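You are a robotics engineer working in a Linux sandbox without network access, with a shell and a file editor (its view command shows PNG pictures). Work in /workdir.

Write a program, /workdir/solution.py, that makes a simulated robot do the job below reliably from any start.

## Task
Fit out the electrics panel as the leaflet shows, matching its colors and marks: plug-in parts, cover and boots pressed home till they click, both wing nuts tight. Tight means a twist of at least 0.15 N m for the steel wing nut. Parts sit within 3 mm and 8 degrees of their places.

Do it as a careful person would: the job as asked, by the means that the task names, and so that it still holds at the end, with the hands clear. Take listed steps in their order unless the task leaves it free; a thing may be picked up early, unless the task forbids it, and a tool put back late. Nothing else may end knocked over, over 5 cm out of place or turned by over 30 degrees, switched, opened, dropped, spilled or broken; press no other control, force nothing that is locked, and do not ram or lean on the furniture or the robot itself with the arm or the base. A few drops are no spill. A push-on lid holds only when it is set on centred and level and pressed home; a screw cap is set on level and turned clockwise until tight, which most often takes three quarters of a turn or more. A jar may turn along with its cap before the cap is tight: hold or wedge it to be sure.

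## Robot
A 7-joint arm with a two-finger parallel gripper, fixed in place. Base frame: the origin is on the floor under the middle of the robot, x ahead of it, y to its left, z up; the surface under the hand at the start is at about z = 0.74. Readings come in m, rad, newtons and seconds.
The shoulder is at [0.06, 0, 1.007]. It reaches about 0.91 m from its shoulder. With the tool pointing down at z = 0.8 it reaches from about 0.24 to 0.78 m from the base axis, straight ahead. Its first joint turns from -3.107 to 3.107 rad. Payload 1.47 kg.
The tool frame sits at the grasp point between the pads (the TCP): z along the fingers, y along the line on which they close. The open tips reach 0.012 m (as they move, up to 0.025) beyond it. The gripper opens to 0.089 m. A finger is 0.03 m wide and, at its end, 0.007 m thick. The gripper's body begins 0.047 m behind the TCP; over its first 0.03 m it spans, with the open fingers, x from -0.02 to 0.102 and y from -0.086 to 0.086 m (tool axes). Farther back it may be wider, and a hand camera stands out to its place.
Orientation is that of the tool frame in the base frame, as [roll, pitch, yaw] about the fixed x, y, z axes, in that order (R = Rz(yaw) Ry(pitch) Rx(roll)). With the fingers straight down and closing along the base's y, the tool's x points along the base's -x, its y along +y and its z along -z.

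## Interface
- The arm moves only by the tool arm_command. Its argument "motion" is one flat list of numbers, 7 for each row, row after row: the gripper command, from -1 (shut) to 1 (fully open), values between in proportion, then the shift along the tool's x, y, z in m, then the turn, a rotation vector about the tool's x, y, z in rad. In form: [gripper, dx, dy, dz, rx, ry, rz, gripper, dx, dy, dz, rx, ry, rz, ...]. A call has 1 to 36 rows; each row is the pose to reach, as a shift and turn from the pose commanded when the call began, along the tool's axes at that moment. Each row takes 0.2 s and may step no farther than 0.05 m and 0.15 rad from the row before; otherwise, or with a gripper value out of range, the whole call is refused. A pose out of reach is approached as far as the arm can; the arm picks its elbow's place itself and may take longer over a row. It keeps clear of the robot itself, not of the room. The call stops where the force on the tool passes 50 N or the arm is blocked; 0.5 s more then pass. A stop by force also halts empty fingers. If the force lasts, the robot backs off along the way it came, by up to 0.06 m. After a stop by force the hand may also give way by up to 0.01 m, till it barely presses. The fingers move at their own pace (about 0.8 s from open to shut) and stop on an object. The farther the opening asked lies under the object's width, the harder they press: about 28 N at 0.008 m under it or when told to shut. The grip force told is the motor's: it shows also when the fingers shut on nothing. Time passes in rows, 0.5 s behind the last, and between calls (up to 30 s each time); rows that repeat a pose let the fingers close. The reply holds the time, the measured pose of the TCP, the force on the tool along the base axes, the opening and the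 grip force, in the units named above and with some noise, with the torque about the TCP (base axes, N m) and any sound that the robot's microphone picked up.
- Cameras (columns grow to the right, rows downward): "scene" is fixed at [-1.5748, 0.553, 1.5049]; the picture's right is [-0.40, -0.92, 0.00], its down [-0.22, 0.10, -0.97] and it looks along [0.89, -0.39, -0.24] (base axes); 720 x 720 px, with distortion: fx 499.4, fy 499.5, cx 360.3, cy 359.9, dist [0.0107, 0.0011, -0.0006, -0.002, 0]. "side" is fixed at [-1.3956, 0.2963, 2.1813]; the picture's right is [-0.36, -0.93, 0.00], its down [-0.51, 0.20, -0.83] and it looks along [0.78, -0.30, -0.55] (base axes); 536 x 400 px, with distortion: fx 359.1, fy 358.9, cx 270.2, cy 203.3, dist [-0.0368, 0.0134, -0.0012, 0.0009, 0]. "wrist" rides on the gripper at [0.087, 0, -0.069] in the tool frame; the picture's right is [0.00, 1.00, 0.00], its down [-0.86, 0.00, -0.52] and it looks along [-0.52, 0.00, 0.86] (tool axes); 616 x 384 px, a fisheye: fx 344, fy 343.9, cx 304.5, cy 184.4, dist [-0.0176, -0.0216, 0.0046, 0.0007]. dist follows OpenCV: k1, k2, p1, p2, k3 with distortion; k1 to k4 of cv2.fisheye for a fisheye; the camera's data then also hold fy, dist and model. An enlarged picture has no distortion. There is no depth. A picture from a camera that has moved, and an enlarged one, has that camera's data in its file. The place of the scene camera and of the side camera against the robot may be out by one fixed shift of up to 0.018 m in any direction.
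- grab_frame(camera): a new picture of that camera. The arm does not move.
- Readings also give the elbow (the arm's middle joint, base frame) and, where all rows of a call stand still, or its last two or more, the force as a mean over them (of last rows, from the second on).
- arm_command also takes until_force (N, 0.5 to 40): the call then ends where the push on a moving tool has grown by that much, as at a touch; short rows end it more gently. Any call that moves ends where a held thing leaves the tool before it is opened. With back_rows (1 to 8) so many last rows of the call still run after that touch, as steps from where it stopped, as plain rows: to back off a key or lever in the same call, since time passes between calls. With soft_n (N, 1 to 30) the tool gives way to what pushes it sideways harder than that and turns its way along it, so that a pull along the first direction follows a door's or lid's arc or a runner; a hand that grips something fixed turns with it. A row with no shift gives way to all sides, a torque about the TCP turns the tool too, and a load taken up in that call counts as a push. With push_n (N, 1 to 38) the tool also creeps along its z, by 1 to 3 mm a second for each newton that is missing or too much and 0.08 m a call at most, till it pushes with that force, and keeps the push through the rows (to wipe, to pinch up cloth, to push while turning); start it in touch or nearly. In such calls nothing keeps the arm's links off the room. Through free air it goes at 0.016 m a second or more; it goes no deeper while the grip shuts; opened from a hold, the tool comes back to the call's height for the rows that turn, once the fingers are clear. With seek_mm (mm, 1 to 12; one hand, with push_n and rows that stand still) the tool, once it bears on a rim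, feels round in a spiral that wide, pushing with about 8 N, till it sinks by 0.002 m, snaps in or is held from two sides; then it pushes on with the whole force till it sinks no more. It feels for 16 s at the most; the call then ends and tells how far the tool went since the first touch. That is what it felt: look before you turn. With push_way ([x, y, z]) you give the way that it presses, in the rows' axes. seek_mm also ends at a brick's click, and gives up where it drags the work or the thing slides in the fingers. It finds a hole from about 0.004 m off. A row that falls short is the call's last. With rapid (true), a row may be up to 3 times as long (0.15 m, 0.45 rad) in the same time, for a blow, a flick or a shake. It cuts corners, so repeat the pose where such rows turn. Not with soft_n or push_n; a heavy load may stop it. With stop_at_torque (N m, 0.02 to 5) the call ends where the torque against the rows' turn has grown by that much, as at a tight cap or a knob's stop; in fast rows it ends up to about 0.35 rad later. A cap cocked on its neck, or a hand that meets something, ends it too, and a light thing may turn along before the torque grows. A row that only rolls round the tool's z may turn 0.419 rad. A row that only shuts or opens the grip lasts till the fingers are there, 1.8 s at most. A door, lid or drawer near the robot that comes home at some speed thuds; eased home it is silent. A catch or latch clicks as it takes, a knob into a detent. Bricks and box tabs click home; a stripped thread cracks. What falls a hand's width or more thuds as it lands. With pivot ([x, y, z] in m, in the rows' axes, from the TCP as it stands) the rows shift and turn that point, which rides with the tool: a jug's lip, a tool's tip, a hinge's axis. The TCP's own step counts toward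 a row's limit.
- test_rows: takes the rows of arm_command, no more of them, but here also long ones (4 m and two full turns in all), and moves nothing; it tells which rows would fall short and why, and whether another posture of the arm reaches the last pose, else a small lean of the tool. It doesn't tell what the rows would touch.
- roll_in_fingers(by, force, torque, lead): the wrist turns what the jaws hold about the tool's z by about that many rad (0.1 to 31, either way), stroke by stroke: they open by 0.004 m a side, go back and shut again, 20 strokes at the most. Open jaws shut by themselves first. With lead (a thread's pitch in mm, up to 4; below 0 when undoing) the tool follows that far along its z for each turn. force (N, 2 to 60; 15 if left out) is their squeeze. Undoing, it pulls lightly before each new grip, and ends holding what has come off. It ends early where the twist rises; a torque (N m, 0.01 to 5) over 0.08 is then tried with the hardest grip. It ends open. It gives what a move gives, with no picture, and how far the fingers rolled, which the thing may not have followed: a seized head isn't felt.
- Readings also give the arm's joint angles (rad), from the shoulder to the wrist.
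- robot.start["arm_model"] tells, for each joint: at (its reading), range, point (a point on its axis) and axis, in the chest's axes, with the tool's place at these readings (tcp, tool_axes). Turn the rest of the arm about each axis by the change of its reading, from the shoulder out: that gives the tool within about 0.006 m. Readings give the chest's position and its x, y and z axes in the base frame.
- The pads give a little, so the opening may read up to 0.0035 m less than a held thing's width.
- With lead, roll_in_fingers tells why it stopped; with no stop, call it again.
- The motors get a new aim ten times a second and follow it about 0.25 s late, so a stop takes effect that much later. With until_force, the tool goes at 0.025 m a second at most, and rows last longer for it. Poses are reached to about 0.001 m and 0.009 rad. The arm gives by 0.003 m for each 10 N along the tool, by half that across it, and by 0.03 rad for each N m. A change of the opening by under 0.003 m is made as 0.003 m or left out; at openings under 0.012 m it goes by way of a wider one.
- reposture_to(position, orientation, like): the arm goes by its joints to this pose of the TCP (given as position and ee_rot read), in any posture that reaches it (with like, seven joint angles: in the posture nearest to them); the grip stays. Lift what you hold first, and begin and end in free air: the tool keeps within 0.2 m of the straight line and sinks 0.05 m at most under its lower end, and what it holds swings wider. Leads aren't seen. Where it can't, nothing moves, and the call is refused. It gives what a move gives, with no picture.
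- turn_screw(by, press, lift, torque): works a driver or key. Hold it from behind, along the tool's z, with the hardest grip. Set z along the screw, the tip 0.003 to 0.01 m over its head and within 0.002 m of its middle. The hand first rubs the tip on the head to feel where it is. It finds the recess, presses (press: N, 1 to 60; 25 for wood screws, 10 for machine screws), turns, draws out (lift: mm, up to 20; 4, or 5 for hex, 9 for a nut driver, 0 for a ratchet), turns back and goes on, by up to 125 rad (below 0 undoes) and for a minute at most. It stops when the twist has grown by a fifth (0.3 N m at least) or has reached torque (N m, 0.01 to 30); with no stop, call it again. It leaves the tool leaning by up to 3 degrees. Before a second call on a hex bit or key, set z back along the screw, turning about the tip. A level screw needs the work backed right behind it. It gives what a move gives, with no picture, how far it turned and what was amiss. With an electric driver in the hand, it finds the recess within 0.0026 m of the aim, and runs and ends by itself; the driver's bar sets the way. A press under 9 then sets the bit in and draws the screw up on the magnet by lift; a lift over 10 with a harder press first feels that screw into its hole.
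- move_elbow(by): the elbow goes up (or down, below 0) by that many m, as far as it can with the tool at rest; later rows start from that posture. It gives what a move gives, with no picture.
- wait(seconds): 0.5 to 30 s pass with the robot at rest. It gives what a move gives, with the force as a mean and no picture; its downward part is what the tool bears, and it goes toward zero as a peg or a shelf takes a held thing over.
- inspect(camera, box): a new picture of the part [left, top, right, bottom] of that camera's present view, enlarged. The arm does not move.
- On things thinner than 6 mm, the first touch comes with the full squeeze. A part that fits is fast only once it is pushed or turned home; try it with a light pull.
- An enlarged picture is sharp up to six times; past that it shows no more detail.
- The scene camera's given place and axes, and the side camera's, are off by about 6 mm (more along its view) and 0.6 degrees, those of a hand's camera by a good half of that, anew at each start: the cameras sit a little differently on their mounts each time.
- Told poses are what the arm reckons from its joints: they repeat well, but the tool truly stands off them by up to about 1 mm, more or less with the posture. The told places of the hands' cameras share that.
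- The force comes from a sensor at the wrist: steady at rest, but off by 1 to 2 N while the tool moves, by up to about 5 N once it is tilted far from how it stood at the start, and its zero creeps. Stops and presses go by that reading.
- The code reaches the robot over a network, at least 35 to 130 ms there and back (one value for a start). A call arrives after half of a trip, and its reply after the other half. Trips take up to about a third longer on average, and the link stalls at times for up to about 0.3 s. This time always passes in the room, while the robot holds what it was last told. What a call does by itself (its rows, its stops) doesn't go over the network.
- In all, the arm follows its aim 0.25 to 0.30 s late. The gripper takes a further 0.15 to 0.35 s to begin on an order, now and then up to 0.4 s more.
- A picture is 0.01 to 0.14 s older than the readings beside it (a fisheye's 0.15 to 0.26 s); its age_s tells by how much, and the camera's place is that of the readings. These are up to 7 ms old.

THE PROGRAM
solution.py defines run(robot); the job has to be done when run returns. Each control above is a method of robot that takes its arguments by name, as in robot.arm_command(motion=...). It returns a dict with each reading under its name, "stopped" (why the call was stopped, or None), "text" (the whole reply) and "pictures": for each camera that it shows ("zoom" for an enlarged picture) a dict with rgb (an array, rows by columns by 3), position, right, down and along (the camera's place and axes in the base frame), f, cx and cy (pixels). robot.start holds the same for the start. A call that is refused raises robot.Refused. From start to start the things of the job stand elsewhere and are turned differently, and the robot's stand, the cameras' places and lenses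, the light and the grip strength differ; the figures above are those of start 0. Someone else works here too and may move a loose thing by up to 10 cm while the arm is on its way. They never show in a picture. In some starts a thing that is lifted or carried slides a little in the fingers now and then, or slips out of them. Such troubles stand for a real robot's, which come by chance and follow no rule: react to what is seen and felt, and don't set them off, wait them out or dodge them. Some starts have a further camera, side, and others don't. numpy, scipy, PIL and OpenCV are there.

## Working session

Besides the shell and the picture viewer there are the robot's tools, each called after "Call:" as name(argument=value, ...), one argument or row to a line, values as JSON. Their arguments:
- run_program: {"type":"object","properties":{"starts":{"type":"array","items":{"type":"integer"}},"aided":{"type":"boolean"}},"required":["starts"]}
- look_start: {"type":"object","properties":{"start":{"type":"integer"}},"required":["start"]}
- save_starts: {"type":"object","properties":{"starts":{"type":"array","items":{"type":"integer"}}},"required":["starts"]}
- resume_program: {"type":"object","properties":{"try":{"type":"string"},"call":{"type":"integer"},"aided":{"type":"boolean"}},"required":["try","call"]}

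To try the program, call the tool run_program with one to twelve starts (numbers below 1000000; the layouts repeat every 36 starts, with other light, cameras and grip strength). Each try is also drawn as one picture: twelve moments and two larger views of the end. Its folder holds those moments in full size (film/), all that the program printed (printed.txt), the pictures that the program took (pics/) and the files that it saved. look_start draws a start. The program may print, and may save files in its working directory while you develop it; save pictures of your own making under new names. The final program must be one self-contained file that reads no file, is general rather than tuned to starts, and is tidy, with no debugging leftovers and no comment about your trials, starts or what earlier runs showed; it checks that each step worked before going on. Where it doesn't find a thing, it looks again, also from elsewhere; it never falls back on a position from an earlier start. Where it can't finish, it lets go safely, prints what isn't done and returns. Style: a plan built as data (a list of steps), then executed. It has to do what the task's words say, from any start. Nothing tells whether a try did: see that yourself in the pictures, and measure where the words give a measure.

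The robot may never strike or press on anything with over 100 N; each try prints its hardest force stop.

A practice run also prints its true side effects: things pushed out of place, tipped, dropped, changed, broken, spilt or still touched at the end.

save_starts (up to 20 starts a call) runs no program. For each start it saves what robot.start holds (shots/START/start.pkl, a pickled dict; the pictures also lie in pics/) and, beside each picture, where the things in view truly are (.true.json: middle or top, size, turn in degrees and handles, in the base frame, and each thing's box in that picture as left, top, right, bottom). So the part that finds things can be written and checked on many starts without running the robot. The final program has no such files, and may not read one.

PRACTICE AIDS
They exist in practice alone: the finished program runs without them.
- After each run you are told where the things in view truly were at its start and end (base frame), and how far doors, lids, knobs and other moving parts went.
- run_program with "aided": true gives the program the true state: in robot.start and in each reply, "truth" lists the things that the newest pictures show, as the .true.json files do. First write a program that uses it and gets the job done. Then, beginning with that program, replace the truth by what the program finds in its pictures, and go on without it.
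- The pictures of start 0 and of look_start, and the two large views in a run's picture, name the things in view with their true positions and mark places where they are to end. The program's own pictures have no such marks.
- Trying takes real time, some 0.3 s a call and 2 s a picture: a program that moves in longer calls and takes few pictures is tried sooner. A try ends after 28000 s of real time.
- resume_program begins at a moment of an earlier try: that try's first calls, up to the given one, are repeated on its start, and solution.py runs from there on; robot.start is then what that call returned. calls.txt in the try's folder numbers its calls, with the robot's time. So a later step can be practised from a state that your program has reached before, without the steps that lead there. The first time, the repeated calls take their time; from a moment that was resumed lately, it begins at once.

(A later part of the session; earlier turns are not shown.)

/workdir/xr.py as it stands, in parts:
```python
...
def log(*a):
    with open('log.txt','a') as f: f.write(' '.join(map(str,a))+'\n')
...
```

Call:
run_program(
  starts=[41,61,47,57,60,59,65,66],
  aided=true,
)

```text
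start 41: the program ran to its end; ended at 183 s after 113 calls; force stops 0; side effects: none; picture: runs/048_start41/film.png
truly, at the start (base frame, m): battery pad middle [0.211, 0.454, 0.758], turned -43.0 degrees; small battery middle [0.402, 0.558, 0.786], turned 20.0 degrees; hold-down bar middle [0.26, 0.409, 0.758], turned -43.0 degrees; steel wing nut middle [0.206, 0.639, 0.746], turned 110.0 degrees; red terminal boot middle [0.089, 0.546, 0.747], turned -149.0 degrees; steel wing nut middle [0.2, 0.538, 0.746], turned -116.0 degrees; black terminal boot middle [0.118, 0.521, 0.747], turned 0.0 degrees; beige fuse middle [0.464, 0.359, 0.749], turned -157.0 degrees; red fuse middle [0.651, 0.235, 0.749], turned -47.0 degrees; blue fuse middle [0.724, -0.069, 0.743], turned 128.0 degrees; yellow fuse middle [0.438, 0.162, 0.743], turned -125.0 degrees; white fuse middle [0.468, 0.11, 0.743], turned 105.0 degrees; green fuse middle [0.749, 0.039, 0.743], turned 165.0 degrees; relay middle [0.627, 0.333, 0.755], turned 51.0 degrees; relay middle [0.343, 0.213, 0.754], turned 42.0 degrees; relay middle [0.84, 0.101, 0.754], turned 47.0 degrees
truly, at the end (base frame, m): battery pad middle [0.211, 0.454, 0.758], turned -43.0 degrees; small battery middle [0.402, 0.558, 0.786], turned 20.0 degrees; hold-down bar middle [0.26, 0.409, 0.758], turned -43.0 degrees; steel wing nut middle [0.206, 0.639, 0.746], turned 110.0 degrees; red terminal boot middle [0.089, 0.546, 0.747], turned -149.0 degrees; steel wing nut middle [0.2, 0.538, 0.746], turned -116.0 degrees; black terminal boot middle [0.118, 0.521, 0.747], turned 0.0 degrees; beige fuse middle [0.27, 0.336, 0.743], turned -120.0 degrees; red fuse middle [0.656, 0.231, 0.743], turned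 132.0 degrees; white fuse middle [0.468, 0.11, 0.743], turned 105.0 degrees; relay middle [0.627, 0.333, 0.755], turned 51.0 degrees; relay middle [0.343, 0.213, 0.754], turned 42.0 degrees; relay middle [0.84, 0.101, 0.754], turned 47.0 degrees; flasher middle [0.791, 0.262, 0.755], turned -102.0 degrees; ignition unit middle [0.657, 0.076, 0.753], turned -20.0 degrees; fuse cover middle [0.721, 0.168, 0.752], turned -46.0 degrees

start 61: the program ran to its end; ended at 256 s after 122 calls; force stops 0; side effects: none; picture: runs/048_start61/film.png
truly, at the start (base frame, m): battery pad middle [0.489, 0.462, 0.758], turned -83.0 degrees; small battery middle [0.45, 0.294, 0.786], turned 173.0 degrees; hold-down bar middle [0.498, 0.397, 0.758], turned -83.0 degrees; steel wing nut middle [0.71, 0.266, 0.746], turned 53.0 degrees; red terminal boot middle [0.392, 0.131, 0.747], turned 14.0 degrees; steel wing nut middle [0.375, 0.19, 0.746], turned 144.0 degrees; black terminal boot middle [0.587, 0.553, 0.747], turned 155.0 degrees; beige fuse middle [0.672, -0.268, 0.743], turned 143.0 degrees; blue fuse middle [0.378, -0.147, 0.743], turned 140.0 degrees; yellow fuse middle [0.502, -0.303, 0.743], turned 48.0 degrees; white fuse middle [0.458, -0.373, 0.743], turned -84.0 degrees; green fuse middle [0.465, -0.116, 0.743], turned -77.0 degrees; relay middle [0.389, -0.028, 0.754], turned 56.0 degrees; relay middle [0.407, 0.035, 0.754], turned 102.0 degrees; relay middle [0.395, -0.407, 0.754], turned 168.0 degrees; flasher middle [0.723, -0.232, 0.755], turned -107.0 degrees
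truly, at the end (base frame, m): battery pad middle [0.489, 0.462, 0.758], turned -83.0 degrees; small battery middle [0.45, 0.294, 0.786], turned 173.0 degrees; hold-down bar middle [0.498, 0.397, 0.758], turned -83.0 degrees; steel wing nut middle [0.71, 0.266, 0.746], turned 53.0 degrees; red terminal boot middle [0.392, 0.131, 0.747], turned 14.0 degrees; steel wing nut middle [0.375, 0.19, 0.746], turned 144.0 degrees; black terminal boot middle [0.587, 0.553, 0.747], turned 155.0 degrees; red fuse middle [0.589, 0.011, 0.749], turned -166.0 degrees; blue fuse middle [0.378, -0.147, 0.743], turned 140.0 degrees; green fuse middle [0.465, -0.116, 0.743], turned -77.0 degrees; relay middle [0.389, -0.028, 0.754], turned 56.0 degrees; relay middle [0.407, 0.035, 0.754], turned 102.0 degrees; relay middle [0.395, -0.407, 0.754], turned 168.0 degrees; flasher middle [0.723, -0.232, 0.755], turned -107.0 degrees; ignition unit middle [0.648, -0.079, 0.76], turned 151.0 degrees; fuse cover middle [0.586, -0.347, 0.752], turned 70.0 degrees

start 47: the program ran to its end; ended at 414 s after 276 calls; force stops 0; side effects: none; picture: runs/048_start47/film.png
truly, at the start (base frame, m): battery pad middle [0.247, 0.679, 0.758], turned -34.0 degrees; small battery middle [0.42, 0.601, 0.786], turned 135.0 degrees; hold-down bar middle [0.302, 0.643, 0.758], turned -34.0 degrees; steel wing nut middle [0.208, 0.418, 0.746], turned -95.0 degrees; red terminal boot middle [0.411, 0.173, 0.747], turned 152.0 degrees; steel wing nut middle [0.38, 0.335, 0.746], turned 153.0 degrees; black terminal boot middle [0.173, 0.544, 0.747], turned -72.0 degrees; beige fuse middle [0.455, 0.199, 0.743], turned -152.0 degrees; yellow fuse middle [0.882, 0.193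, 0.743], turned 116.0 degrees; white fuse middle [0.543, 0.047, 0.743], turned 88.0 degrees; green fuse middle [0.414, 0.229, 0.743], turned 61.0 degrees; relay middle [0.773, 0.133, 0.754], turned 63.0 degrees; relay middle [0.854, 0.273, 0.754], turned -150.0 degrees; relay middle [0.536, 0.165, 0.754], turned 66.0 degrees; flasher middle [0.611, 0.146, 0.755], turned -108.0 degrees; ignition unit middle [0.721, 0.059, 0.754], turned 26.0 degrees
truly, at the end (base frame, m): battery pad middle [0.247, 0.679, 0.758], turned -34.0 degrees; small battery middle [0.42, 0.601, 0.786], turned 135.0 degrees; hold-down bar middle [0.302, 0.643, 0.758], turned -34.0 degrees; steel wing nut middle [0.208, 0.418, 0.746], turned -95.0 degrees; red terminal boot middle [0.411, 0.173, 0.747], turned 152.0 degrees; steel wing nut middle [0.376, 0.339, 0.746], turned 152.0 degrees; black terminal boot middle [0.173, 0.544, 0.747], turned -72.0 degrees; beige fuse middle [0.455, 0.199, 0.743], turned -152.0 degrees; red fuse middle [0.781, 0.246, 0.743], turned -179.0 degrees; blue fuse middle [0.194, 0.487, 0.743], turned 0.0 degrees; yellow fuse middle [0.882, 0.193, 0.743], turned 116.0 degrees; relay middle [0.773, 0.133, 0.754], turned 63.0 degrees; relay middle [0.854, 0.273, 0.754], turned -150.0 degrees; relay middle [0.536, 0.165, 0.754], turned 66.0 degrees; flasher middle [0.611, 0.146, 0.755], turned -108.0 degrees; ignition unit middle [0.721, 0.059, 0.754], turned 26.0 degrees

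start 57: the program ran to its end; ended at 442 s after 278 calls; force stops 1, the hardest at 50 N; side effects: none; picture: runs/048_start57/film.png
truly, at the start (base frame, m): battery pad middle [0.249, 0.718, 0.758], turned -58.0 degrees; small battery middle [0.005, 0.658, 0.786], turned 15.0 degrees; hold-down bar middle [0.284, 0.662, 0.758], turned -58.0 degrees; steel wing nut middle [0.26, 0.349, 0.746], turned -177.0 degrees; red terminal boot middle [0.32, 0.391, 0.747], turned 133.0 degrees; steel wing nut middle [0.146, 0.491, 0.746], turned -34.0 degrees; black terminal boot middle [0.247, 0.415, 0.747], turned -108.0 degrees; beige fuse middle [0.439, 0.482, 0.749], turned 178.0 degrees; red fuse middle [0.59, 0.035, 0.743], turned -120.0 degrees; blue fuse middle [0.536, 0.271, 0.743], turned -142.0 degrees; yellow fuse middle [0.679, 0.333, 0.743], turned 35.0 degrees; white fuse middle [0.439, 0.299, 0.749], turned -108.0 degrees; green fuse middle [0.469, 0.361, 0.749], turned 153.0 degrees; relay middle [0.411, 0.223, 0.754], turned 7.0 degrees; relay middle [0.568, 0.495, 0.754], turned 144.0 degrees; relay middle [0.747, 0.362, 0.754], turned 73.0 degrees
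truly, at the end (base frame, m): battery pad middle [0.249, 0.718, 0.758], turned -58.0 degrees; small battery middle [0.005, 0.658, 0.786], turned 15.0 degrees; hold-down bar middle [0.284, 0.662, 0.758], turned -58.0 degrees; steel wing nut middle [0.26, 0.349, 0.746], turned -177.0 degrees; red terminal boot middle [0.286, 0.592, 0.747], turned -121.0 degrees; steel wing nut middle [0.146, 0.491, 0.746], turned -34.0 degrees; black terminal boot middle [0.247, 0.415, 0.747], turned -108.0 degrees; beige fuse middle [0.422, 0.485, 0.749], turned 177.0 degrees; green fuse middle [0.13, 0.608, 0.743], turned 60.0 degrees; relay middle [0.411, 0.223, 0.754], turned 7.0 degrees; relay middle [0.568, 0.495, 0.754], turned 144.0 degrees; relay middle [0.747, 0.362, 0.754], turned 73.0 degrees; flasher middle [0.736, 0.151, 0.755], turned 139.0 degrees; ignition unit middle [0.417, 0.63, 0.754], turned -145.0 degrees; fuse cover middle [0.2, 0.536, 0.752], turned 90.0 degrees; pad rest middle [0.262, 0.697, 0.747], turned -58.0 degrees

start 60: the program ran to its end; ended at 320 s after 191 calls; force stops 0; side effects: none; picture: runs/048_start60/film.png
truly, at the start (base frame, m): battery pad middle [0.128, 0.737, 0.758], turned -66.0 degrees; small battery middle [0.186, 0.565, 0.786], turned -28.0 degrees; hold-down bar middle [0.156, 0.677, 0.758], turned -66.0 degrees; steel wing nut middle [0.3, 0.623, 0.746], turned 15.0 degrees; red terminal boot middle [0.065, 0.543, 0.747], turned 64.0 degrees; steel wing nut middle [-0.027, 0.652, 0.746], turned 36.0 degrees; black terminal boot middle [0.197, 0.361, 0.747], turned 5.0 degrees; beige fuse middle [0.363, 0.301, 0.749], turned -148.0 degrees; red fuse middle [0.321, 0.21, 0.743], turned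 -27.0 degrees; blue fuse middle [0.366, 0.394, 0.749], turned 128.0 degrees; yellow fuse middle [0.542, 0.327, 0.743], turned -139.0 degrees; white fuse middle [0.689, 0.092, 0.743], turned 60.0 degrees; green fuse middle [0.492, 0.199, 0.743], turned -66.0 degrees; relay middle [0.288, 0.27, 0.754], turned 66.0 degrees; relay middle [0.657, -0.009, 0.754], turned 25.0 degrees; relay middle [0.7, 0.4, 0.754], turned 35.0 degrees
truly, at the end (base frame, m): battery pad middle [0.128, 0.737, 0.758], turned -66.0 degrees; small battery middle [0.186, 0.565, 0.786], turned -28.0 degrees; hold-down bar middle [0.156, 0.677, 0.758], turned -66.0 degrees; red terminal boot middle [0.065, 0.543, 0.747], turned 64.0 degrees; steel wing nut middle [-0.027, 0.652, 0.746], turned 36.0 degrees; black terminal boot middle [0.197, 0.361, 0.747], turned 5.0 degrees; blue fuse middle [0.008, 0.598, 0.743], turned -120.0 degrees; relay middle [0.288, 0.27, 0.754], turned 66.0 degrees; relay middle [0.657, -0.009, 0.754], turned 25.0 degrees; relay middle [0.7, 0.4, 0.754], turned 35.0 degrees; flasher middle [0.592, 0.151, 0.755], turned 103.0 degrees; ignition unit middle [0.563, 0.422, 0.753], turned -51.0 degrees; fuse cover middle [0.727, 0.218, 0.752], turned 32.0 degrees; pad rest middle [0.138, 0.715, 0.747], turned -66.0 degrees

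start 59: the program ran to its end; ended at 307 s after 200 calls; force stops 0; side effects: none; picture: runs/048_start59/film.png
truly, at the start (base frame, m): battery pad middle [0.472, 0.458, 0.758], turned -106.0 degrees; small battery middle [0.539, 0.26, 0.786], turned -53.0 degrees; hold-down bar middle [0.453, 0.395, 0.758], turned -106.0 degrees; steel wing nut middle [0.413, 0.28, 0.746], turned 120.0 degrees; red terminal boot middle [0.332, 0.313, 0.747], turned -120.0 degrees; steel wing nut middle [0.411, 0.131, 0.746], turned 3.0 degrees; black terminal boot middle [0.343, 0.477, 0.747], turned -170.0 degrees; beige fuse middle [0.315, -0.078, 0.743], turned 159.0 degrees; blue fuse middle [0.682, -0.433, 0.743], turned 77.0 degrees; yellow fuse middle [0.419, -0.314, 0.743], turned 63.0 degrees; white fuse middle [0.424, 0.021, 0.749], turned 133.0 degrees; green fuse middle [0.659, -0.35, 0.743], turned -17.0 degrees; relay middle [0.448, -0.244, 0.754], turned 85.0 degrees; relay middle [0.329, -0.02, 0.754], turned 86.0 degrees; relay middle [0.612, -0.174, 0.754], turned -13.0 degrees; flasher middle [0.361, -0.424, 0.755], turned 28.0 degrees
truly, at the end (base frame, m): battery pad middle [0.472, 0.458, 0.758], turned -106.0 degrees; small battery middle [0.539, 0.26, 0.786], turned -53.0 degrees; hold-down bar middle [0.453, 0.395, 0.758], turned -106.0 degrees; steel wing nut middle [0.413, 0.28, 0.746], turned 120.0 degrees; red terminal boot middle [0.332, 0.313, 0.747], turned -120.0 degrees; steel wing nut middle [0.459, -0.182, 0.746], turned -60.0 degrees; black terminal boot middle [0.343, 0.477, 0.747], turned -170.0 degrees; red fuse middle [0.461, -0.404, 0.743], turned -150.0 degrees; yellow fuse middle [0.419, -0.314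, 0.743], turned 63.0 degrees; white fuse middle [0.521, -0.405, 0.743], turned -90.0 degrees; relay middle [0.448, -0.244, 0.754], turned 85.0 degrees; relay middle [0.329, -0.02, 0.754], turned 86.0 degrees; relay middle [0.612, -0.174, 0.754], turned -13.0 degrees; flasher middle [0.361, -0.424, 0.755], turned 28.0 degrees; ignition unit middle [0.765, -0.188, 0.754], turned -134.0 degrees; fuse cover middle [0.559, -0.313, 0.752], turned 18.0 degrees

start 65: the program ran to its end; ended at 700 s after 423 calls; force stops 0; side effects: none; picture: runs/048_start65/film.png
truly, at the start (base frame, m): battery pad middle [0.458, 0.505, 0.758], turned -105.0 degrees; small battery middle [0.445, 0.318, 0.786], turned 110.0 degrees; hold-down bar middle [0.44, 0.441, 0.758], turned -105.0 degrees; steel wing nut middle [0.344, 0.268, 0.746], turned 11.0 degrees; red terminal boot middle [0.42, 0.579, 0.747], turned 123.0 degrees; steel wing nut middle [0.402, 0.237, 0.746], turned -111.0 degrees; black terminal boot middle [0.604, 0.227, 0.747], turned -132.0 degrees; beige fuse middle [0.52, -0.277, 0.743], turned 77.0 degrees; red fuse middle [0.613, 0.141, 0.743], turned 35.0 degrees; blue fuse middle [0.518, -0.341, 0.743], turned -20.0 degrees; yellow fuse middle [0.366, -0.015, 0.747], turned 180.0 degrees; white fuse middle [0.592, -0.285, 0.743], turned -74.0 degrees; green fuse middle [0.394, -0.317, 0.743], turned 36.0 degrees; relay middle [0.58, -0.06, 0.755], turned -6.0 degrees; relay middle [0.434, -0.257, 0.754], turned -158.0 degrees; relay middle [0.304, -0.055, 0.754], turned -110.0 degrees
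truly, at the end (base frame, m): battery pad middle [0.458, 0.505, 0.758], turned -105.0 degrees; small battery middle [0.445, 0.318, 0.786], turned 110.0 degrees; hold-down bar middle [0.44, 0.441, 0.758], turned -105.0 degrees; steel wing nut middle [0.344, 0.268, 0.746], turned 11.0 degrees; red terminal boot middle [0.42, 0.579, 0.747], turned 123.0 degrees; steel wing nut middle [0.388, 0.247, 0.746], turned -86.0 degrees; black terminal boot middle [0.306, 0.384, 0.749], turned 42.0 degrees; red fuse middle [0.613, 0.141, 0.743], turned 35.0 degrees; yellow fuse middle [0.408, -0.172, 0.743], turned 60.0 degrees; relay middle [0.58, -0.06, 0.755], turned -6.0 degrees; relay middle [0.434, -0.257, 0.754], turned -158.0 degrees; relay middle [0.304, -0.055, 0.754], turned -110.0 degrees; flasher middle [0.644, -0.303, 0.755], turned -5.0 degrees; ignition unit middle [0.307, 0.154, 0.754], turned 103.0 degrees; fuse cover middle [0.58, -0.195, 0.752], turned -90.0 degrees; pad rest middle [0.452, 0.482, 0.747], turned -105.0 degrees

start 66: the program ran to its end; ended at 339 s after 196 calls; force stops 0; side effects: panel lid is still touched; picture: runs/048_start66/film.png
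truly, at the start (base frame, m): battery pad middle [0.082, 0.5, 0.758], turned -20.0 degrees; small battery middle [0.334, 0.481, 0.786], turned 23.0 degrees; hold-down bar middle [0.144, 0.477, 0.758], turned -20.0 degrees; steel wing nut middle [0.243, 0.399, 0.746], turned -144.0 degrees; red terminal boot middle [0.214, 0.305, 0.747], turned 117.0 degrees; steel wing nut middle [0.348, 0.586, 0.746], turned -42.0 degrees; black terminal boot middle [0.158, 0.387, 0.747], turned -16.0 degrees; beige fuse middle [0.746, -0.123, 0.743], turned 122.0 degrees; red fuse middle [0.482, 0.289, 0.749], turned 16.0 degrees; blue fuse middle [0.352, 0.266, 0.749], turned 40.0 degrees; yellow fuse middle [0.621, 0.036, 0.743], turned -31.0 degrees; white fuse middle [0.808, 0.085, 0.743], turned 118.0 degrees; green fuse middle [0.461, 0.114, 0.744], turned -154.0 degrees; relay middle [0.694, -0.058, 0.754], turned -136.0 degrees; relay middle [0.649, 0.26, 0.754], turned 155.0 degrees; relay middle [0.393, 0.133, 0.754], turned -55.0 degrees
truly, at the end (base frame, m): battery pad middle [0.082, 0.5, 0.758], turned -20.0 degrees; small battery middle [0.334, 0.481, 0.786], turned 23.0 degrees; hold-down bar middle [0.144, 0.477, 0.758], turned -20.0 degrees; steel wing nut middle [0.243, 0.399, 0.746], turned -144.0 degrees; red terminal boot middle [0.214, 0.305, 0.747], turned 117.0 degrees; steel wing nut middle [0.348, 0.586, 0.746], turned -42.0 degrees; black terminal boot middle [0.158, 0.387, 0.747], turned -16.0 degrees; blue fuse middle [0.406, 0.5, 0.743], turned 180.0 degrees; green fuse middle [0.461, 0.114, 0.744], turned -154.0 degrees; relay middle [0.694, -0.058, 0.754], turned -136.0 degrees; relay middle [0.649, 0.26, 0.754], turned 155.0 degrees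; relay middle [0.393, 0.133, 0.754], turned -55.0 degrees; flasher middle [0.594, 0.076, 0.755], turned 136.0 degrees; ignition unit middle [0.683, 0.199, 0.754], turned -147.0 degrees; fuse cover middle [0.235, 0.613, 0.756], turned -90.0 degrees; pad rest middle [0.105, 0.492, 0.747], turned -20.0 degrees
```

```bash
cd /workdir; cat lg.sh; for s in 41 61 47 57; do echo "#### $s"; sed -n '/prepared/,$p' runs/048_start$s/log.txt | grep -v '^    ' | grep -v ' rep ' | cut -c1-190 | grep -E -A0 'examine|aside|drag|PRINT|TROUBLE|Trace|Error|take|FORCE|search|overlook' | head -50; done
```

```text
#!/bin/bash
# lg.sh run [from-regex]: compact log
sed -n "/${2:-.}/,\$p" /workdir/runs/$1*/log.txt | grep -v -E '^   #[0-9]+ t[0-9]+ (rep|arm[0-9]+)  p.* g[0-9.]+  $' | grep -v -E '^(  File|    [a-z~^ ]|Traceback|$)' | sed -E 's/ +/ /g; s/\[ /[/g; s/; the comm[a-z ]*pose?//; s/stopped in row/row/' | cut -c1-${3:-230}
#### 41
examine(red fuse) -> 0.42 p[  56.8 -161.1   12.4] r[179.9   0.1  -2.1] TRUE[-0.5 -0.6 -0.9] tilt180 cpu0.9
aside(red fuse) -> drag L0 p[  56.8 -160.3   42.3] r[179.9   0.1  -0. ] g0 way [  0. -20.   0.]  cpu1.7
--
   #75 t133 arm6 {'until_force': 3} p[  58.1 -160.6   42.9] F[-0.3 -0.2  0.9] M[ 0.02 -0.01  0.02] g0.0 stopped in row 6: FORCE 
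--
drag(red fuse) -> None  cpu0.0
examine(red fuse) -> 0.72 p[  56.4 -170.2    2.6] r[ 90.1  -0.1 177. ] TRUE[ 0.2 -0.   0. ] tilt90 cpu0.8
examine(beige fuse) -> 0.67 p[ 9.  59.7  8.8] r[90.1  0.1 68.6] TRUE[ 0.1  0.3 -0.4] tilt90 cpu0.4
aside(beige fuse) -> move 1.3 w19 -> L0 p[-142.7  179.3    2.6] r[ 90.1   0.  104.9]  cpu1.4
--
take(beige fuse) -> None pick L0 cpu0.2
--
   #105 t173 arm4 {'until_force': 3} p[-144.   178.9   26.2] F[-0.3 -0.4  0.5] M[ 0.03 -0.02  0.01] g18.9 stopped in row 4: FORCE 
--
examine(beige fuse) -> 0.57 p[-143.4  179.2    2.6] r[ 90.1   0.  104.4] TRUE[-0.6 -0.5  0. ] tilt90 cpu0.8
#### 61
examine(red fuse) -> 0.47 p[ 15.1 -61.3  11.6] r[ -0.1  -0.2 122.4] TRUE[ 1.3  1.5 -0.3] tilt9 cpu1.0
aside(red fuse) -> drag L0 p[ -6.9 -63.7  47.1] r[-180.    -0.2   90. ] g42 way [ 0. 95.  0.]  cpu2.5
--
   #62 t114 arm6 {'until_force': 3} p[ -6.4 -63.3  48.1] F[-0.1  0.3  0.3] M[-0.03 -0.04  0.01] g42.2 stopped in row 6: FORCE 
--
drag(red fuse) -> None  cpu0.0
examine(red fuse) -> 0.02 p[11.7 33.4  6.6] r[ -0.   -0.2 108.2]  cpu0.9
search(red fuse) -> [13]  cpu6.5
examine(red fuse) -> 0.52 p[ 16.  -57.    8.9] r[ 90.   -0.2 107.7] TRUE[ 0.7  1.4 -0.7] tilt75 cpu0.9
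aside(red fuse) -> drag L0 p[ -7.6 -58.3  34.4] r[-180.    -0.2   90. ] g42 way [ 0. 70.  0.]  cpu6.1
--
   #86 t165 arm6 {'until_force': 3} p[ -7.5 -58.   34.5] F[-0.9 -0.1  1.2] M[0.02 0.   0.01] g42.2 stopped in row 6: FORCE 
--
drag(red fuse) -> None  cpu0.0
examine(red fuse) -> 0.19 p[11.2 18.   9.1] r[ 89.9  -0.1 158.4]  cpu1.3
search(red fuse) -> [13]  cpu7.2
examine(red fuse) -> 0.45 p[ 30.6 -52.6  11.5] r[101.5  -1.1 -73.3] TRUE[-8.5 -1.3 -2.7] tilt75 cpu1.2
aside TROUBLE there is no way to grip the red fuse
PRINT trying again: there is no way to grip the red fuse
--
examine(red fuse) -> 0.52 p[ 30.9 -52.7  11.8] r[103.6   0.5 -74.2] TRUE[-8.8 -1.3 -2.9] tilt75 cpu1.3
aside TROUBLE there is no way to grip the red fuse
PRINT trying again: there is no way to grip the red fuse
--
examine(red fuse) -> 0.51 p[ 30.8 -52.9  12. ] r[104.5   0.8 -74.5] TRUE[-8.7 -1.2 -3.1] tilt75 cpu1.2
aside TROUBLE there is no way to grip the red fuse
PRINT trying again: there is no way to grip the red fuse
#### 47
examine(blue fuse) -> 0.52 p[ 18.  -38.4   8.8] r[90.1 -0.  93.8] TRUE[-0.8  0.3 -0.9] tilt90 cpu0.7
aside(blue fuse) -> drag L0 p[ -5.4 -49.5  34.4] r[-179.8   -0.    90. ] g42 way [ 0. 95.  0.]  cpu5.1
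--
   #62 t104 arm6 {'until_force': 3} p[ -5.6 -49.7  35. ] F[ 0.  -1.   0.8] M[0.15 0.   0.  ] g42.1 stopped in row 6: FORCE 
--
drag(blue fuse) -> None  cpu0.0
examine(blue fuse) -> 0.00 p[17.7 56.7  3.8] r[90.2 -0.  90.8]  cpu0.7
search(blue fuse) -> [7]  cpu3.5
examine(blue fuse) -> 0.68 p[23.2  5.2  8.8] r[90.2 -0.  88.6] TRUE[-0.9 -0.1 -0.9] tilt90 cpu0.3
aside(blue fuse) -> drag L0 p[34.2  3.6 34.5] r[-180.     0.2    0. ] g0 way [17. 10. -0.]  cpu4.7
--
   #87 t148 arm6 {'until_force': 3} p[33.3  3.8 35.4] F[ 0.2 -0.3 -0.2] M[0.04 0.02 0.  ] g0.0 stopped in row 5: FORCE 
--
drag(blue fuse) -> None  cpu0.0
examine(blue fuse) -> 0.52 p[36.9 13.8 10.7] r[ 90.  -11.7  89.5] TRUE[-0.5  0.  -2.7] tilt90 cpu0.9
aside(blue fuse) -> move 3.9 w19 -> L0 p[-139.3  177.2    3. ] r[  89.9   -0.1 -165. ]  cpu2.1
--
   #102 t167 arm6 {'until_force': 6} p[39.2  9.6 43. ] F[ 0.1 -0.2  0.5] M[ 0.02 -0.01 -0.01] g28.1 stopped in row 6: FORCE 
take TROUBLE something is in the way of the fingers at the blue fuse
PRINT trying again: something is in the way of the fingers at the blue fuse
--
examine(blue fuse) -> 0.53 p[36.5 13.6  8.8] r[90.1 -0.  87. ] TRUE[-0.4  0.6 -0.9] tilt90 cpu0.9
aside(blue fuse) -> move 1.2 w19 -> L0 p[-138.   338.     3.1] r[  89.9   -0.1 -135. ]  cpu0.8
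--
take(blue fuse) -> None pick L0 cpu0.2
--
   #124 t196 arm4 {'until_force': 3} p[-141.9  343.8   26.5] F[ 0.4 -0.2  0.4] M[ 0.03  0.04 -0.01] g18.7 stopped in row 4: FORCE 
--
examine(blue fuse) -> 0.74 p[-136.7  338.5    3.1] r[  89.9   -0.1 -135.2] TRUE[-0.3 -0.  -0.5] tilt90 cpu0.3
--
examine(wing nut) -> 0.56 p[-122.3   98.6    6.9] r[ 90.1   0.8 107.4] TRUE[-0.8  0.2 -1.5] tilt90 cpu0.6
aside(wing nut) -> drag L0 p[-116.9   95.9   36.4] r[-180.     0.2    0. ] g0 way [-5. 19.  0.]  cpu2.2
--
   #146 t224 arm6 {'until_force': 3} p[-116.8   95.5   37.4] F[ 0.2 -0.3  1.4] M[0.   0.05 0.  ] g0.0 stopped in row 6: FORCE 
--
   #148 t226 arm5 {'until_force': 15} p[-118.5  105.    37.4] F[0.  0.5 1.1] M[-0.05  0.03  0.  ] g0.0 stopped in row 4: FORCE 
--
drag(wing nut) -> None  cpu0.0
examine(wing nut) -> 0.55 p[-122.5  100.8    6.9] r[ 90.1  14.4 107.5] TRUE[-1.  -0.2 -1.5] tilt90 cpu0.6
aside(wing nut) -> drag L0 p[-115.9   96.9   36.3] r[-180.     0.2    0. ] g0 way [-5. 19.  0.]  cpu2.0
--
   #158 t241 arm6 {'until_force': 3} p[-115.9   97.1   37. ] F[ 0.6 -0.1  0.6] M[0.02 0.1  0.  ] g0.0 stopped in row 6: FORCE 
--
drag(wing nut) -> None  cpu0.0
examine(wing nut) -> 0.56 p[-122.2  102.7    6.9] r[ 90.1  14.9 107.5] TRUE[-1.   0.2 -1.5] tilt90 cpu0.6
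aside(wing nut) -> drag L0 p[-115.5   98.9   36.4] r[-180.     0.2    0. ] g0 way [-5. 19.  0.]  cpu2.0
--
   #170 t258 arm6 {'until_force': 3} p[-116.1   99.3   37.2] F[0.3 0.3 0.4] M[-0.04  0.01  0.  ] g0.0 stopped in row 6: FORCE 
--
drag(wing nut) -> None  cpu0.0
#### 57
examine(red boot) -> 0.67 p[-117.4   32.9   -0.1] r[  0.   -0.  -60.8] TRUE[ 0.5  0.3 -1.4] tilt0 cpu0.3
aside(red boot) -> move 0.1 w16 -> L0 p[ -0. 200.   0.] r[-0.  -0.  45.2]  cpu3.3
--
take(red boot) -> None pick L0 cpu0.2
--
   #73 t116 arm4 {'until_force': 3} p[  1.3 197.2  30.5] F[-0.4 -0.7  0.8] M[ 0.09 -0.05  0.  ] g16.0 stopped in row 4: FORCE 
--
examine(red boot) -> 0.66 p[  0.7 199.    0. ] r[-0.  -0.  50.3] TRUE[-0.3  0.2 -1.4] tilt0 cpu0.3
examine(green fuse) -> 0.63 p[-33.1 -91.3   8.6] r[90.  -0.   0.5] TRUE[ 0.1  1.  -0.5] tilt90 cpu0.3
aside(green fuse) -> drag L0 p[ -7.1 -93.5  34.1] r[180.  -0.  90.] g42 way [ -0. -50.  -0.]  cpu5.8
--
   #91 t147 arm6 {'until_force': 3} p[ -6.9 -93.3  34.4] F[ 0.3 -0.3  0.8] M[0.04 0.04 0.  ] g42.0 stopped in row 6: FORCE 
--
drag(green fuse) -> None  cpu0.0
examine(green fuse) -> 0.69 p[ -32.3 -126.9    8.6] r[90. -0.  2.] TRUE[ 0.4 -0.4 -0.5] tilt90 cpu1.8
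aside(green fuse) -> drag L0 p[   4.3 -139.8   31. ] r[180.  -0.  90.] g62 way [-19.  -5.  -0.]  cpu5.2
--
   #104 t174 arm6 {'until_force': 3} p[   5.3 -139.9   30.9] F[ 0.1 -0.7  0.8] M[0.1  0.02 0.  ] g62.0 stopped in row 6: FORCE 
--
drag(green fuse) -> None  cpu0.0
examine(green fuse) -> 0.71 p[ -39.6 -130.9    8.6] r[90.  -0.   0.3] TRUE[-0.1  0.7 -0.5] tilt90 cpu0.8
aside(green fuse) -> drag L0 p[ -46.5 -135.3   34.3] r[-180.   -0.   -0.] g0 way [-14. -14.  -0.]  cpu4.6
--
   #117 t198 arm6 {'until_force': 3} p[ -46.5 -135.6   34.4] F[-0.7 -1.   2.4] M[ 0.09 -0.03  0.  ] g0.0 stopped in row 6: FORCE 
--
drag(green fuse) -> None  cpu0.0
examine(green fuse) -> 0.75 p[ -50.2 -144.1    8.6] r[90.  -0.  -3.3] TRUE[ 0.2  0.6 -0.5] tilt90 cpu0.4
aside(green fuse) -> move 1.2 w19 -> L0 p[-102.8  319.3    2.5] r[ 90.    0.  105.2]  cpu0.8
--
take(green fuse) -> None pick L0 cpu0.2
--
   #141 t229 arm4 {'until_force': 3} p[-94.2 321.6  26. ] F[-0.3 -0.8  0.6] M[ 0.1  -0.06  0.  ] g18.8 stopped in row 4: FORCE 
--
examine(green fuse) -> 0.67 p[-101.8  319.5    2.5] r[ 90.    0.  105.2] TRUE[-0.1  0.5 -0.4] tilt90 cpu0.3
examine(beige fuse) -> 0.60 p[29.9 15.2  8.6] r[90.  -0.  43.3] TRUE[-0.3  0.2 -0.5] tilt90 cpu0.9
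aside(beige fuse) -> move 3.8 w19 -> L0 p[ -62.8 -319.3    2.5] r[90.  -0.  75.2]  cpu2.3
--
take TROUBLE the beige fuse is not in the fingers
PRINT trying again: the beige fuse is not in the fingers
--
examine(beige fuse) -> 0.54 p[27.1 18.7  8.6] r[90.  -0.  43.1] TRUE[ 0.   0.6 -0.5] tilt90 cpu0.8
aside(beige fuse) -> move 4.3 w19 -> L0 p[ -62.8 -319.3    2.5] r[90.  -0.  75.2]  cpu2.2
--
take TROUBLE the beige fuse is not in the fingers
PRINT trying again: the beige fuse is not in the fingers
--
examine(beige fuse) -> 0.59 p[23.9 22.9  8.6] r[90.  -0.  42.7] TRUE[ 0.3  0.9 -0.5] tilt90 cpu0.8
aside(beige fuse) -> move 4.1 w19 -> L0 p[ -62.8 -319.3    2.5] r[90.  -0.  75.2]  cpu2.3
--
take TROUBLE the beige fuse is not in the fingers
```

```bash
cd /workdir; cat > ev.sh <<'E'
#!/bin/bash
# ev.sh RUN [from] : events only
sed -n "/${2:-prepared}/,\$p" /workdir/runs/$1*/log.txt | grep -v -E '^(    |   #|PRINT)' | sed -E 's/ +/ /g; s/\[ /[/g; s/ cpu[0-9.]+//; s/-> None//' | cut -c1-${3:-150}
E
chmod +x ev.sh; ./ev.sh 048_start47 | tail -22; ./ev.sh 048_start57 | tail -8;  for s in 60 59 65 66; do echo "#### $s"; ./ev.sh 048_start$s | head -60; done; grep -h -B3 -A3 "50 N\|passed" runs/048_start57/log.txt | cut -c1-200
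```

```text
drag(wing nut) 
examine(wing nut) -> 0.16 p[-120. 114.5 13.1] r[100.3 -2. 60.8] TRUE[3.8 -5.6 -6.2] tilt90
search(wing nut) -> [13]
examine(wing nut) -> 0.64 p[-122.1 100.2 6.9] r[90.1 -14.2 108. ] TRUE[-0.7 0.8 -1.5] tilt90
aside(wing nut) -> drag L0 p[-116.7 97.7 36.4] r[-180. 0.2 0. ] g0 way [-5. 19. 0.]
drag(wing nut) 
examine(wing nut) -> 0.56 p[-123.3 104.5 6.9] r[90.1 14.7 106.6] TRUE[-0. 0.7 -1.5] tilt90
=== snapshot 251 after step 0 ['red boot', 'black boot', 'green fuse', 'red fuse', 'yellow fuse', 'beige fuse', 'blue fuse', 'white fuse', 'wing nut']
examine(cover) -> 0.84 p[172.8 -129.1 -0.5] r[0. 0.2 -1. ]
aside(cover) -> drag L20u p[187.7 -134.7 49.6] r[-180. -19.8 -0. ] g0 way [-30. 17. 0.]
drag(cover) 
examine(cover) -> 0.64 p[145.8 -113.7 -0.5] r[0. 0.2 -1. ]
examine(yellow fuse) -> 0.78 p[141.6 -351.5 1.9] r[90. 0.2 -18.9] TRUE[-0.9 0.2 -0.5] tilt90
aside TROUBLE there is no way to grip the yellow fuse
Traceback (most recent call last):
 File "solution.py", line 2193, in run
 File "solution.py", line 2215, in script
 File "solution.py", line 2157, in w
 File "solution.py", line 1606, in aside
<run_path>.Trouble: there is no way to grip the yellow fuse

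=== snapshot 276 end t 413 real 519 cpu 92 MB 313
=== snapshot 249 after step 0 ['red boot', 'black boot', 'green fuse', 'red fuse', 'yellow fuse', 'beige fuse', 'blue fuse', 'white fuse', 'wing nut']
examine(cover) -> 0.82 p[131. -411.7 0. ] r[-0. -0. 31.3]
aside(cover) -> move 0.8 w34 -> L20u p[-100. 220. -0.] r[-0. 0. 135.2]
take(cover)  pick L20u
bring() -> p[-100. 220. -0.] r[-0. 0. 135.2] in-hand change p[0.1 -0.1 0.1] r[-0. 0. 0.]
lower() -> -0.05
examine(cover) -> 0.71 p[-100.2 220.7 -0. ] r[-0. 0. 134.7]
=== snapshot 278 end t 442 real 515 cpu 82 MB 333
#### 60
=== snapshot 58 prepared t 102 real 180 cpu 36 MB 366
examine(beige fuse) -> 0.26 p[-102.2 -59.4 8.7] r[89.9 0. 39.1] TRUE[0.3 0.5 -0.7] tilt90
search(beige fuse) -> [13]
examine(beige fuse) -> 0.13 p[-145.1 -205.5 13.1] r[103.8 0.1 89.9] TRUE[-71.6 132. -4.3] tilt90
overlook() -> [10]
examine(beige fuse) -> 0.43 p[-101.9 -59.1 8.7] r[90. 0. 38.5] TRUE[0.3 0.1 -0.7] tilt90
aside(beige fuse) -> move 2.9 w19 -> L0 p[-82.8 -400.7 2.9] r[90. 0.1 105.1]
take(beige fuse)  pick L0
bring() -> p[-82.8 -400.7 2.9] r[90. 0.1 105.1] in-hand change p[0. 0.1 0. ] r[-0. -0. 0.] TRUE[0.1 1.2 -1.3] tilt90
lower() -> 0.13
examine(beige fuse) -> 0.67 p[-82. -400.4 2.9] r[90. 0.1 104. ] TRUE[0.6 0.9 -0.6] tilt90
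examine(blue fuse) -> 0.67 p[-32.4 5.3 8.7] r[89.9 -0. -11.4] TRUE[0.9 0.5 -0.7] tilt90
aside(blue fuse) -> drag L50u p[-60.6 -10.8 36.6] r[180. -49.9 90. ] g42 way [-13. 48. -0.]
drag(blue fuse) 
examine(blue fuse) -> 0.68 p[-43. 50.6 8.6] r[89.9 -0. -11.1] TRUE[0.4 -0.1 -0.7] tilt90
aside(blue fuse) -> move 1.7 w19 -> L0 p[-142.8 399.3 2.1] r[90. 0.1 105.1]
take TROUBLE something is in the way of the fingers at the blue fuse
recover() 
examine(blue fuse) -> 0.70 p[-43.1 50.5 8.6] r[89.9 -0. -11.5] TRUE[0.3 -0. -0.7] tilt90
aside(blue fuse) -> move 1.7 w19 -> L0 p[-142.8 399.3 2.1] r[90. 0.1 105.1]
take(blue fuse)  pick L0
bring() -> p[-142.8 399.3 2.1] r[90. 0.1 105.1] in-hand change p[0. -0.1 0. ] r[0. 0. 0.] TRUE[0.1 -1. -1.7] tilt90
lower() -> 0.02
examine(blue fuse) -> 0.60 p[-143.6 398.9 2.1] r[90. 0.1 104.4] TRUE[-0.3 -0.4 -0.6] tilt90
=== snapshot 191 after step 0 ['red boot', 'black boot', 'green fuse', 'red fuse', 'yellow fuse', 'beige fuse', 'blue fuse', 'white fuse', 'wing nut']
=== snapshot 191 end t 320 real 409 cpu 80 MB 366
#### 59
=== snapshot 52 prepared t 65 real 151 cpu 29 MB 331
examine(red fuse) -> 0.53 p[104.2 -41.1 7. ] r[91.2 29. 5.2] TRUE[-0. -0.1 -0.1] tilt90
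aside(red fuse) -> drag L20u p[102.3 -70.9 40.2] r[-179.8 -20.1 -0.1] g42 way [32. -121. -0.]
drag(red fuse) 
examine(red fuse) -> 0.00 p[136.8 -162.3 6.8] r[91.4 29. 5.2]
search(red fuse) -> [13]
examine(red fuse) -> 0.78 p[111.1 -41.8 2.6] r[90.2 -0.1 7.2] TRUE[1. 0.6 0.3] tilt90
aside(red fuse) -> move 3.6 w19 -> L0 p[-62.5 -421.4 1.2] r[89.8 -0.1 119.9]
take(red fuse)  pick L0
bring() -> p[-62.5 -421.4 1.2] r[89.8 -0.1 119.9] in-hand change p[0.2 -0.1 0.2] r[0. 0. -0.] TRUE[0.4 0.4 -0.2] tilt90
lower() -> -0.37
examine(red fuse) -> 0.76 p[-62.6 -421.5 1.2] r[89.8 -0.1 120.1] TRUE[0.9 0.4 0.3] tilt90
examine(white fuse) -> 0.68 p[-96.4 8. 9. ] r[90.1 -0.1 19.6] TRUE[-0.1 0.1 -0.3] tilt90
aside(white fuse) -> move 2.1 w19 -> L0 p[-0. -422.9 1.3] r[89.8 0.1 179.9]
take TROUBLE something is in the way of the fingers at the white fuse
recover() 
examine(white fuse) -> 0.70 p[-96.4 7.8 9. ] r[90.1 -0.1 19.8] TRUE[-0.1 0.2 -0.3] tilt90
aside(white fuse) -> move 2.2 w19 -> L0 p[-0. -422.9 1.3] r[89.8 0.1 179.9]
take TROUBLE something is in the way of the fingers at the white fuse
recover() 
examine(white fuse) -> 0.67 p[-96.5 8. 9. ] r[90.1 -0.1 19.8] TRUE[0. 0.1 -0.3] tilt90
aside(white fuse) -> move 2.1 w19 -> L0 p[-0. -422.9 1.3] r[89.8 0.1 179.9]
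take(white fuse)  pick L0
bring() -> p[-0. -422.9 1.3] r[89.8 0.1 179.9] in-hand change p[-0.1 -0. -0.1] r[-0. 0. 0.] TRUE[1. 0.1 -0.9] tilt90
lower() -> 0.75
examine(white fuse) -> 0.57 p[-0.4 -424.3 1.3] r[89.8 0.1 179.6] TRUE[1.1 0.7 0.3] tilt90
examine(wing nut) -> 0.52 p[-108.7 123.2 6.7] r[90.2 -15.2 1.5] TRUE[0.1 0.6 -0.7] tilt90
aside(wing nut) -> move 3.8 w17 -> L0 p[-52.7 -195.8 5.9] r[90.2 0.1 -60.1]
take(wing nut)  pick L15u
bring() -> p[-52.7 -195.8 5.9] r[90.2 0.1 -60.1] in-hand change p[0.5 -0.1 0.5] r[-0. 0. -0.1] TRUE[0.1 1.3 0. ] tilt91
lower() -> -0.33
examine(wing nut) -> 0.58 p[-53.4 -194.2 5.9] r[90.2 -17.6 -60.9] TRUE[-0.1 0.6 -0.7] tilt90
=== snapshot 200 after step 0 ['red boot', 'black boot', 'green fuse', 'red fuse', 'yellow fuse', 'beige fuse', 'blue fuse', 'white fuse', 'wing nut']
=== snapshot 200 end t 307 real 391 cpu 59 MB 331
#### 65
=== snapshot 52 prepared t 71 real 160 cpu 35 MB 327
examine(black boot) -> 0.54 p[134.4 159.5 0.3] r[0. -0.1 -1.4] TRUE[0.6 0.1 -1.9] tilt0
aside(black boot) -> move 0.0 w16 -> L0 p[-140. 320. -0.] r[0.1 -0. -59.8]
take(black boot)  pick L0
bring TROUBLE the black boot is not in the fingers
recover() 
examine(black boot) -> 0.00 p[133.4 160.5 0.3] r[0. -0.1 -1.4] TRUE[-296.4 156.1 0.1] tilt130
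search(black boot) -> [9]
examine(black boot) -> 0.28 p[-90.3 142.7 4.2] r[90. 0.3 -178.2] TRUE[-72.4 165.8 3.4] tilt130
examine(black boot) -> 0.04 p[-224.1 490.4 12.1] r[90.1 0. -89.6] TRUE[67.6 -174.7 -4.6] tilt130
search(black boot) -> [12]
examine(black boot) -> 0.09 p[-53.1 62.6 14.3] r[90.1 -0.5 -5.3] TRUE[-108.9 260.9 -6.7] tilt130
overlook() -> [10]
examine(black boot) -> 0.08 p[-229.8 -238.7 -0.6] r[0. -0.1 0.3] TRUE[67.9 554.3 0.1] tilt130
examine(black boot) -> 0.08 p[-230.4 -369.3 -0.7] r[0. -0.1 0.3] TRUE[68.9 684.9 0.1] tilt130
examine(black boot) -> 0.05 p[-231.4 -112.3 1. ] r[1.8 10.7 -0.6] TRUE[67.8 428.1 -1.3] tilt130
aside TROUBLE there is no way to grip the black boot
recover() 
examine(black boot) -> 0.34 p[-92.5 141.1 2.3] r[89.9 -0. 177.7] TRUE[-70.8 167.4 5.3] tilt130
aside TROUBLE there is no way to grip the black boot
recover() 
examine(yellow fuse) -> 0.34 p[-102.7 -79.7 9.5] r[93.8 -15.2 -4.1] TRUE[0.5 -0.5 -3.9] tilt90
search(yellow fuse) -> [13]
examine(yellow fuse) -> 0.24 p[-102.4 -78.5 9.2] r[106.8 -25.6 -16. ] TRUE[0.4 -1.9 -3.1] tilt90
examine(yellow fuse) -> 0.14 p[-80.8 -52.6 5.4] r[90.1 0.1 -99.6] TRUE[-18.9 -30.9 0. ] tilt90
overlook() -> [10]
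examine(yellow fuse) -> 0.15 p[-81.7 -47.2 8.6] r[90.1 0. -77.6] TRUE[-18. -35.1 -3.2] tilt90
aside(yellow fuse) -> move 2.5 w19 -> L10d p[-142.5 318.6 2.5] r[89.9 0. 120.2]
take TROUBLE the yellow fuse is not in the fingers
recover() 
examine(yellow fuse) -> 0.22 p[-108.3 -66.1 6.1] r[93.9 -19.4 3.8] TRUE[1.7 -3.1 -1.5] tilt89
search(yellow fuse) -> [13]
examine(yellow fuse) -> 0.51 p[-108.1 -69.4 5.2] r[89.5 -19. 4.1] TRUE[1.6 0.2 -0.9] tilt89
aside(yellow fuse) -> move 6.4 w19 -> L20d p[-58.6 -237.5 2.3] r[90.1 -0.1 -29.8]
take(yellow fuse)  pick L1
bring() -> p[-58.6 -237.5 2.3] r[90.1 -0.1 -29.8] in-hand change p[0.2 -0.1 0.1] r[-0. 0. 0.] TRUE[0.4 -0. -1.5] tilt89
lower() -> 0.01
examine(yellow fuse) -> 0.70 p[-60. -236.8 2.3] r[90.1 -0.1 -31.6] TRUE[1.6 -0.7 -0.9] tilt90
examine(wing nut) -> 0.62 p[-59.7 166.4 6.5] r[90.1 -15.5 -111. ] TRUE[0.5 -0.4 -1.9] tilt90
aside(wing nut) -> drag L20u p[-42.9 170.4 39.2] r[179.9 -20. 90. ] g42 way [121. 32. 0.]
drag(wing nut) 
examine(wing nut) -> 0.00 p[60. 199. 6.8] r[90.1 -15.4 -110.9] TRUE[-104.3 -32.6 1.1] tilt0
search(wing nut) -> [10]
examine(wing nut) -> 0.45 p[-52.4 169.6 0. ] r[-0.1 0. 126.3] TRUE[0.4 -0.5 -0.8] tilt0
aside(wing nut) -> drag L0 p[-96.7 169.6 29. ] r[-179.9 0. -90. ] g88 way [-125. 0. -0.]
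drag(wing nut) 
examine(wing nut) -> 0.00 p[-177. 170. -0.2] r[-0.1 0. 126.4] TRUE[52. 29.8 -3.8] tilt90
search(wing nut) -> [13]
examine(wing nut) -> 0.63 p[-64. 170.4 6.5] r[90.1 -15.7 -84.5] TRUE[0.3 -0.5 -1.9] tilt90
aside(wing nut) -> drag L0 p[-112.3 154.9 25. ] r[179.9 -0. 90. ] g88 way [-17. 30. -0.]
drag(wing nut) 
examine(wing nut) -> 0.09 p[-67. 194.9 6.5] r[90.1 5.6 -85.7] TRUE[3.2 -25.2 -1.9] tilt90
search(wing nut) -> [13]
examine(wing nut) -> 0.64 p[-65.1 170.7 6.5] r[90.1 -15.7 -85.3] TRUE[1.4 -1. -1.9] tilt90
aside(wing nut) -> drag L0 p[-115.5 155.4 25. ] r[179.9 -0. 90. ] g88 way [-17. 30. -0.]
drag(wing nut) 
examine(wing nut) -> 0.09 p[-67.1 197.1 2.9] r[90.1 2.6 -82.9] TRUE[3.3 -25. 1.7] tilt90
search(wing nut) -> [13]
examine(wing nut) -> 0.65 p[-64.6 171.7 6.5] r[90.1 -15.7 -87.3] TRUE[0.9 -0.3 -1.9] tilt90
aside(wing nut) -> drag L0 p[-110.6 157.5 25. ] r[179.9 -0. 90. ] g88 way [-25. 25. -0.]
#### 66
=== snapshot 52 prepared t 69 real 166 cpu 37 MB 329
examine(red fuse) -> 0.54 p[27.3 -5.1 9. ] r[90. 0.1 -118.5] TRUE[1.2 0.9 -0.6] tilt90
aside(red fuse) -> drag L0 p[30.4 -0.8 34.7] r[-179.9 -0.1 -0. ] g0 way [14. 14. 0.]
drag(red fuse) 
examine(red fuse) -> 0.22 p[33.8 4.3 9. ] r[90. 0.1 -117.9] TRUE[3.2 -8.3 -0.6] tilt90
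search(red fuse) -> [13]
examine(red fuse) -> 0.65 p[29.5 -3.7 9. ] r[90. 0.1 -118.6] TRUE[0.7 0.4 -0.6] tilt90
aside(red fuse) -> drag L0 p[33.2 0.3 34.7] r[-179.9 -0.1 -0. ] g0 way [10. 17. 0.]
drag(red fuse) 
examine(red fuse) -> 0.72 p[37.8 10.5 9. ] r[90. 0.1 -118.9] TRUE[0.9 0.4 -0.6] tilt90
aside(red fuse) -> move 1.6 w19 -> L0 p[-62.8 -340.7 1.8] r[89.9 -0.1 104.9]
take(red fuse)  pick L0
bring() -> p[-62.8 -340.7 1.8] r[89.9 -0.1 104.9] in-hand change p[0.3 0.2 0.2] r[-0. 0. 0.] TRUE[0.3 -0.5 -1.1] tilt90
lower() -> 0.17
examine(red fuse) -> 0.69 p[-61.8 -340.7 1.8] r[89.9 -0.1 105.3] TRUE[1.1 -0.5 -0.2] tilt90
examine(blue fuse) -> 0.79 p[-79.7 71.6 9. ] r[90.1 0.1 -95.4] TRUE[0.6 0.6 -0.6] tilt90
aside(blue fuse) -> drag L0 p[-128.8 61.6 23.8] r[179.9 -0.1 90. ] g88 way [-17. 10. 0.]
drag(blue fuse) 
examine(blue fuse) -> 0.75 p[-91.9 81.3 9. ] r[90.1 0.1 -92.5] TRUE[0.9 0.6 -0.6] tilt90
aside(blue fuse) -> move 1.7 w19 -> L10u p[118. 202. 3.1] r[90. -0.1 44.9]
take(blue fuse)  pick L10u
bring() -> p[118. 202. 3.1] r[90. -0.1 44.9] in-hand change p[1.2 -0. 1.2] r[-0. -1.9 0. ] TRUE[2.7 -0.5 -1.6] tilt88
lower() -> 1.10
examine(blue fuse) -> 0.75 p[119.8 201.2 3.1] r[90. -0.1 44.7] TRUE[0.5 0.1 -0.2] tilt90
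=== snapshot 169 after step 0 ['red boot', 'black boot', 'green fuse', 'red fuse', 'yellow fuse', 'beige fuse', 'blue fuse', 'white fuse', 'wing nut']
examine(cover) -> 0.74 p[221.8 -314.1 -0.4] r[-0. -0.1 62.5]
aside(cover) -> move 0.8 w34 -> L20u p[80. 400. 0.9] r[-0.1 -0. 134.9]
take(cover)  pick L20u
bring() -> p[80. 400. 0.9] r[-0.1 -0. 134.9] in-hand change p[0.9 0.1 1.8] r[0. 6. 0.1]
lower() -> 6.53
Traceback (most recent call last):
 File "solution.py", line 2193, in run
 File "solution.py", line 2215, in script
 File "solution.py", line 1789, in relocate
 File "solution.py", line 1767, in lay
<run_path>.Trouble: something is in the way of the cover

=== snapshot 196 end t 339 real 425 cpu 72 MB 329
   #190 t309 arm1  p[33.7 28.  67. ] F[-0.1 -0.5  0.1] M[ 0.07 -0.01  0.  ] g27.6  
   #193 t311 arm1  p[32.5 27.8 59.4] F[-0.1 -0.8  0.2] M[ 0.12 -0.01  0.  ] g27.6  
   #194 t312 arm6 {'until_force': 6} p[33.8 28.9 32.3] F[-0.1 -0.9  0.1] M[ 0.13 -0.02  0.01] g27.6  
   #195 t314 arm2  p[34.3 29.2 34.7] F[-0.5 -0.9  3.6] M[ 0.04 -0.04  0.  ] g0.0 stopped in row 1: the force on the tool passed its limit at 50 N (the readings are from after the stop) 
   #196 t315 arm3  p[33.5 28.8 47.1] F[-0.3 -0.8 -0.3] M[ 0.12 -0.04  0.  ] g10.0 stopped in row 2: the held thing left the tool 
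take TROUBLE the beige fuse is not in the fingers
PRINT trying again: the beige fuse is not in the fingers
```

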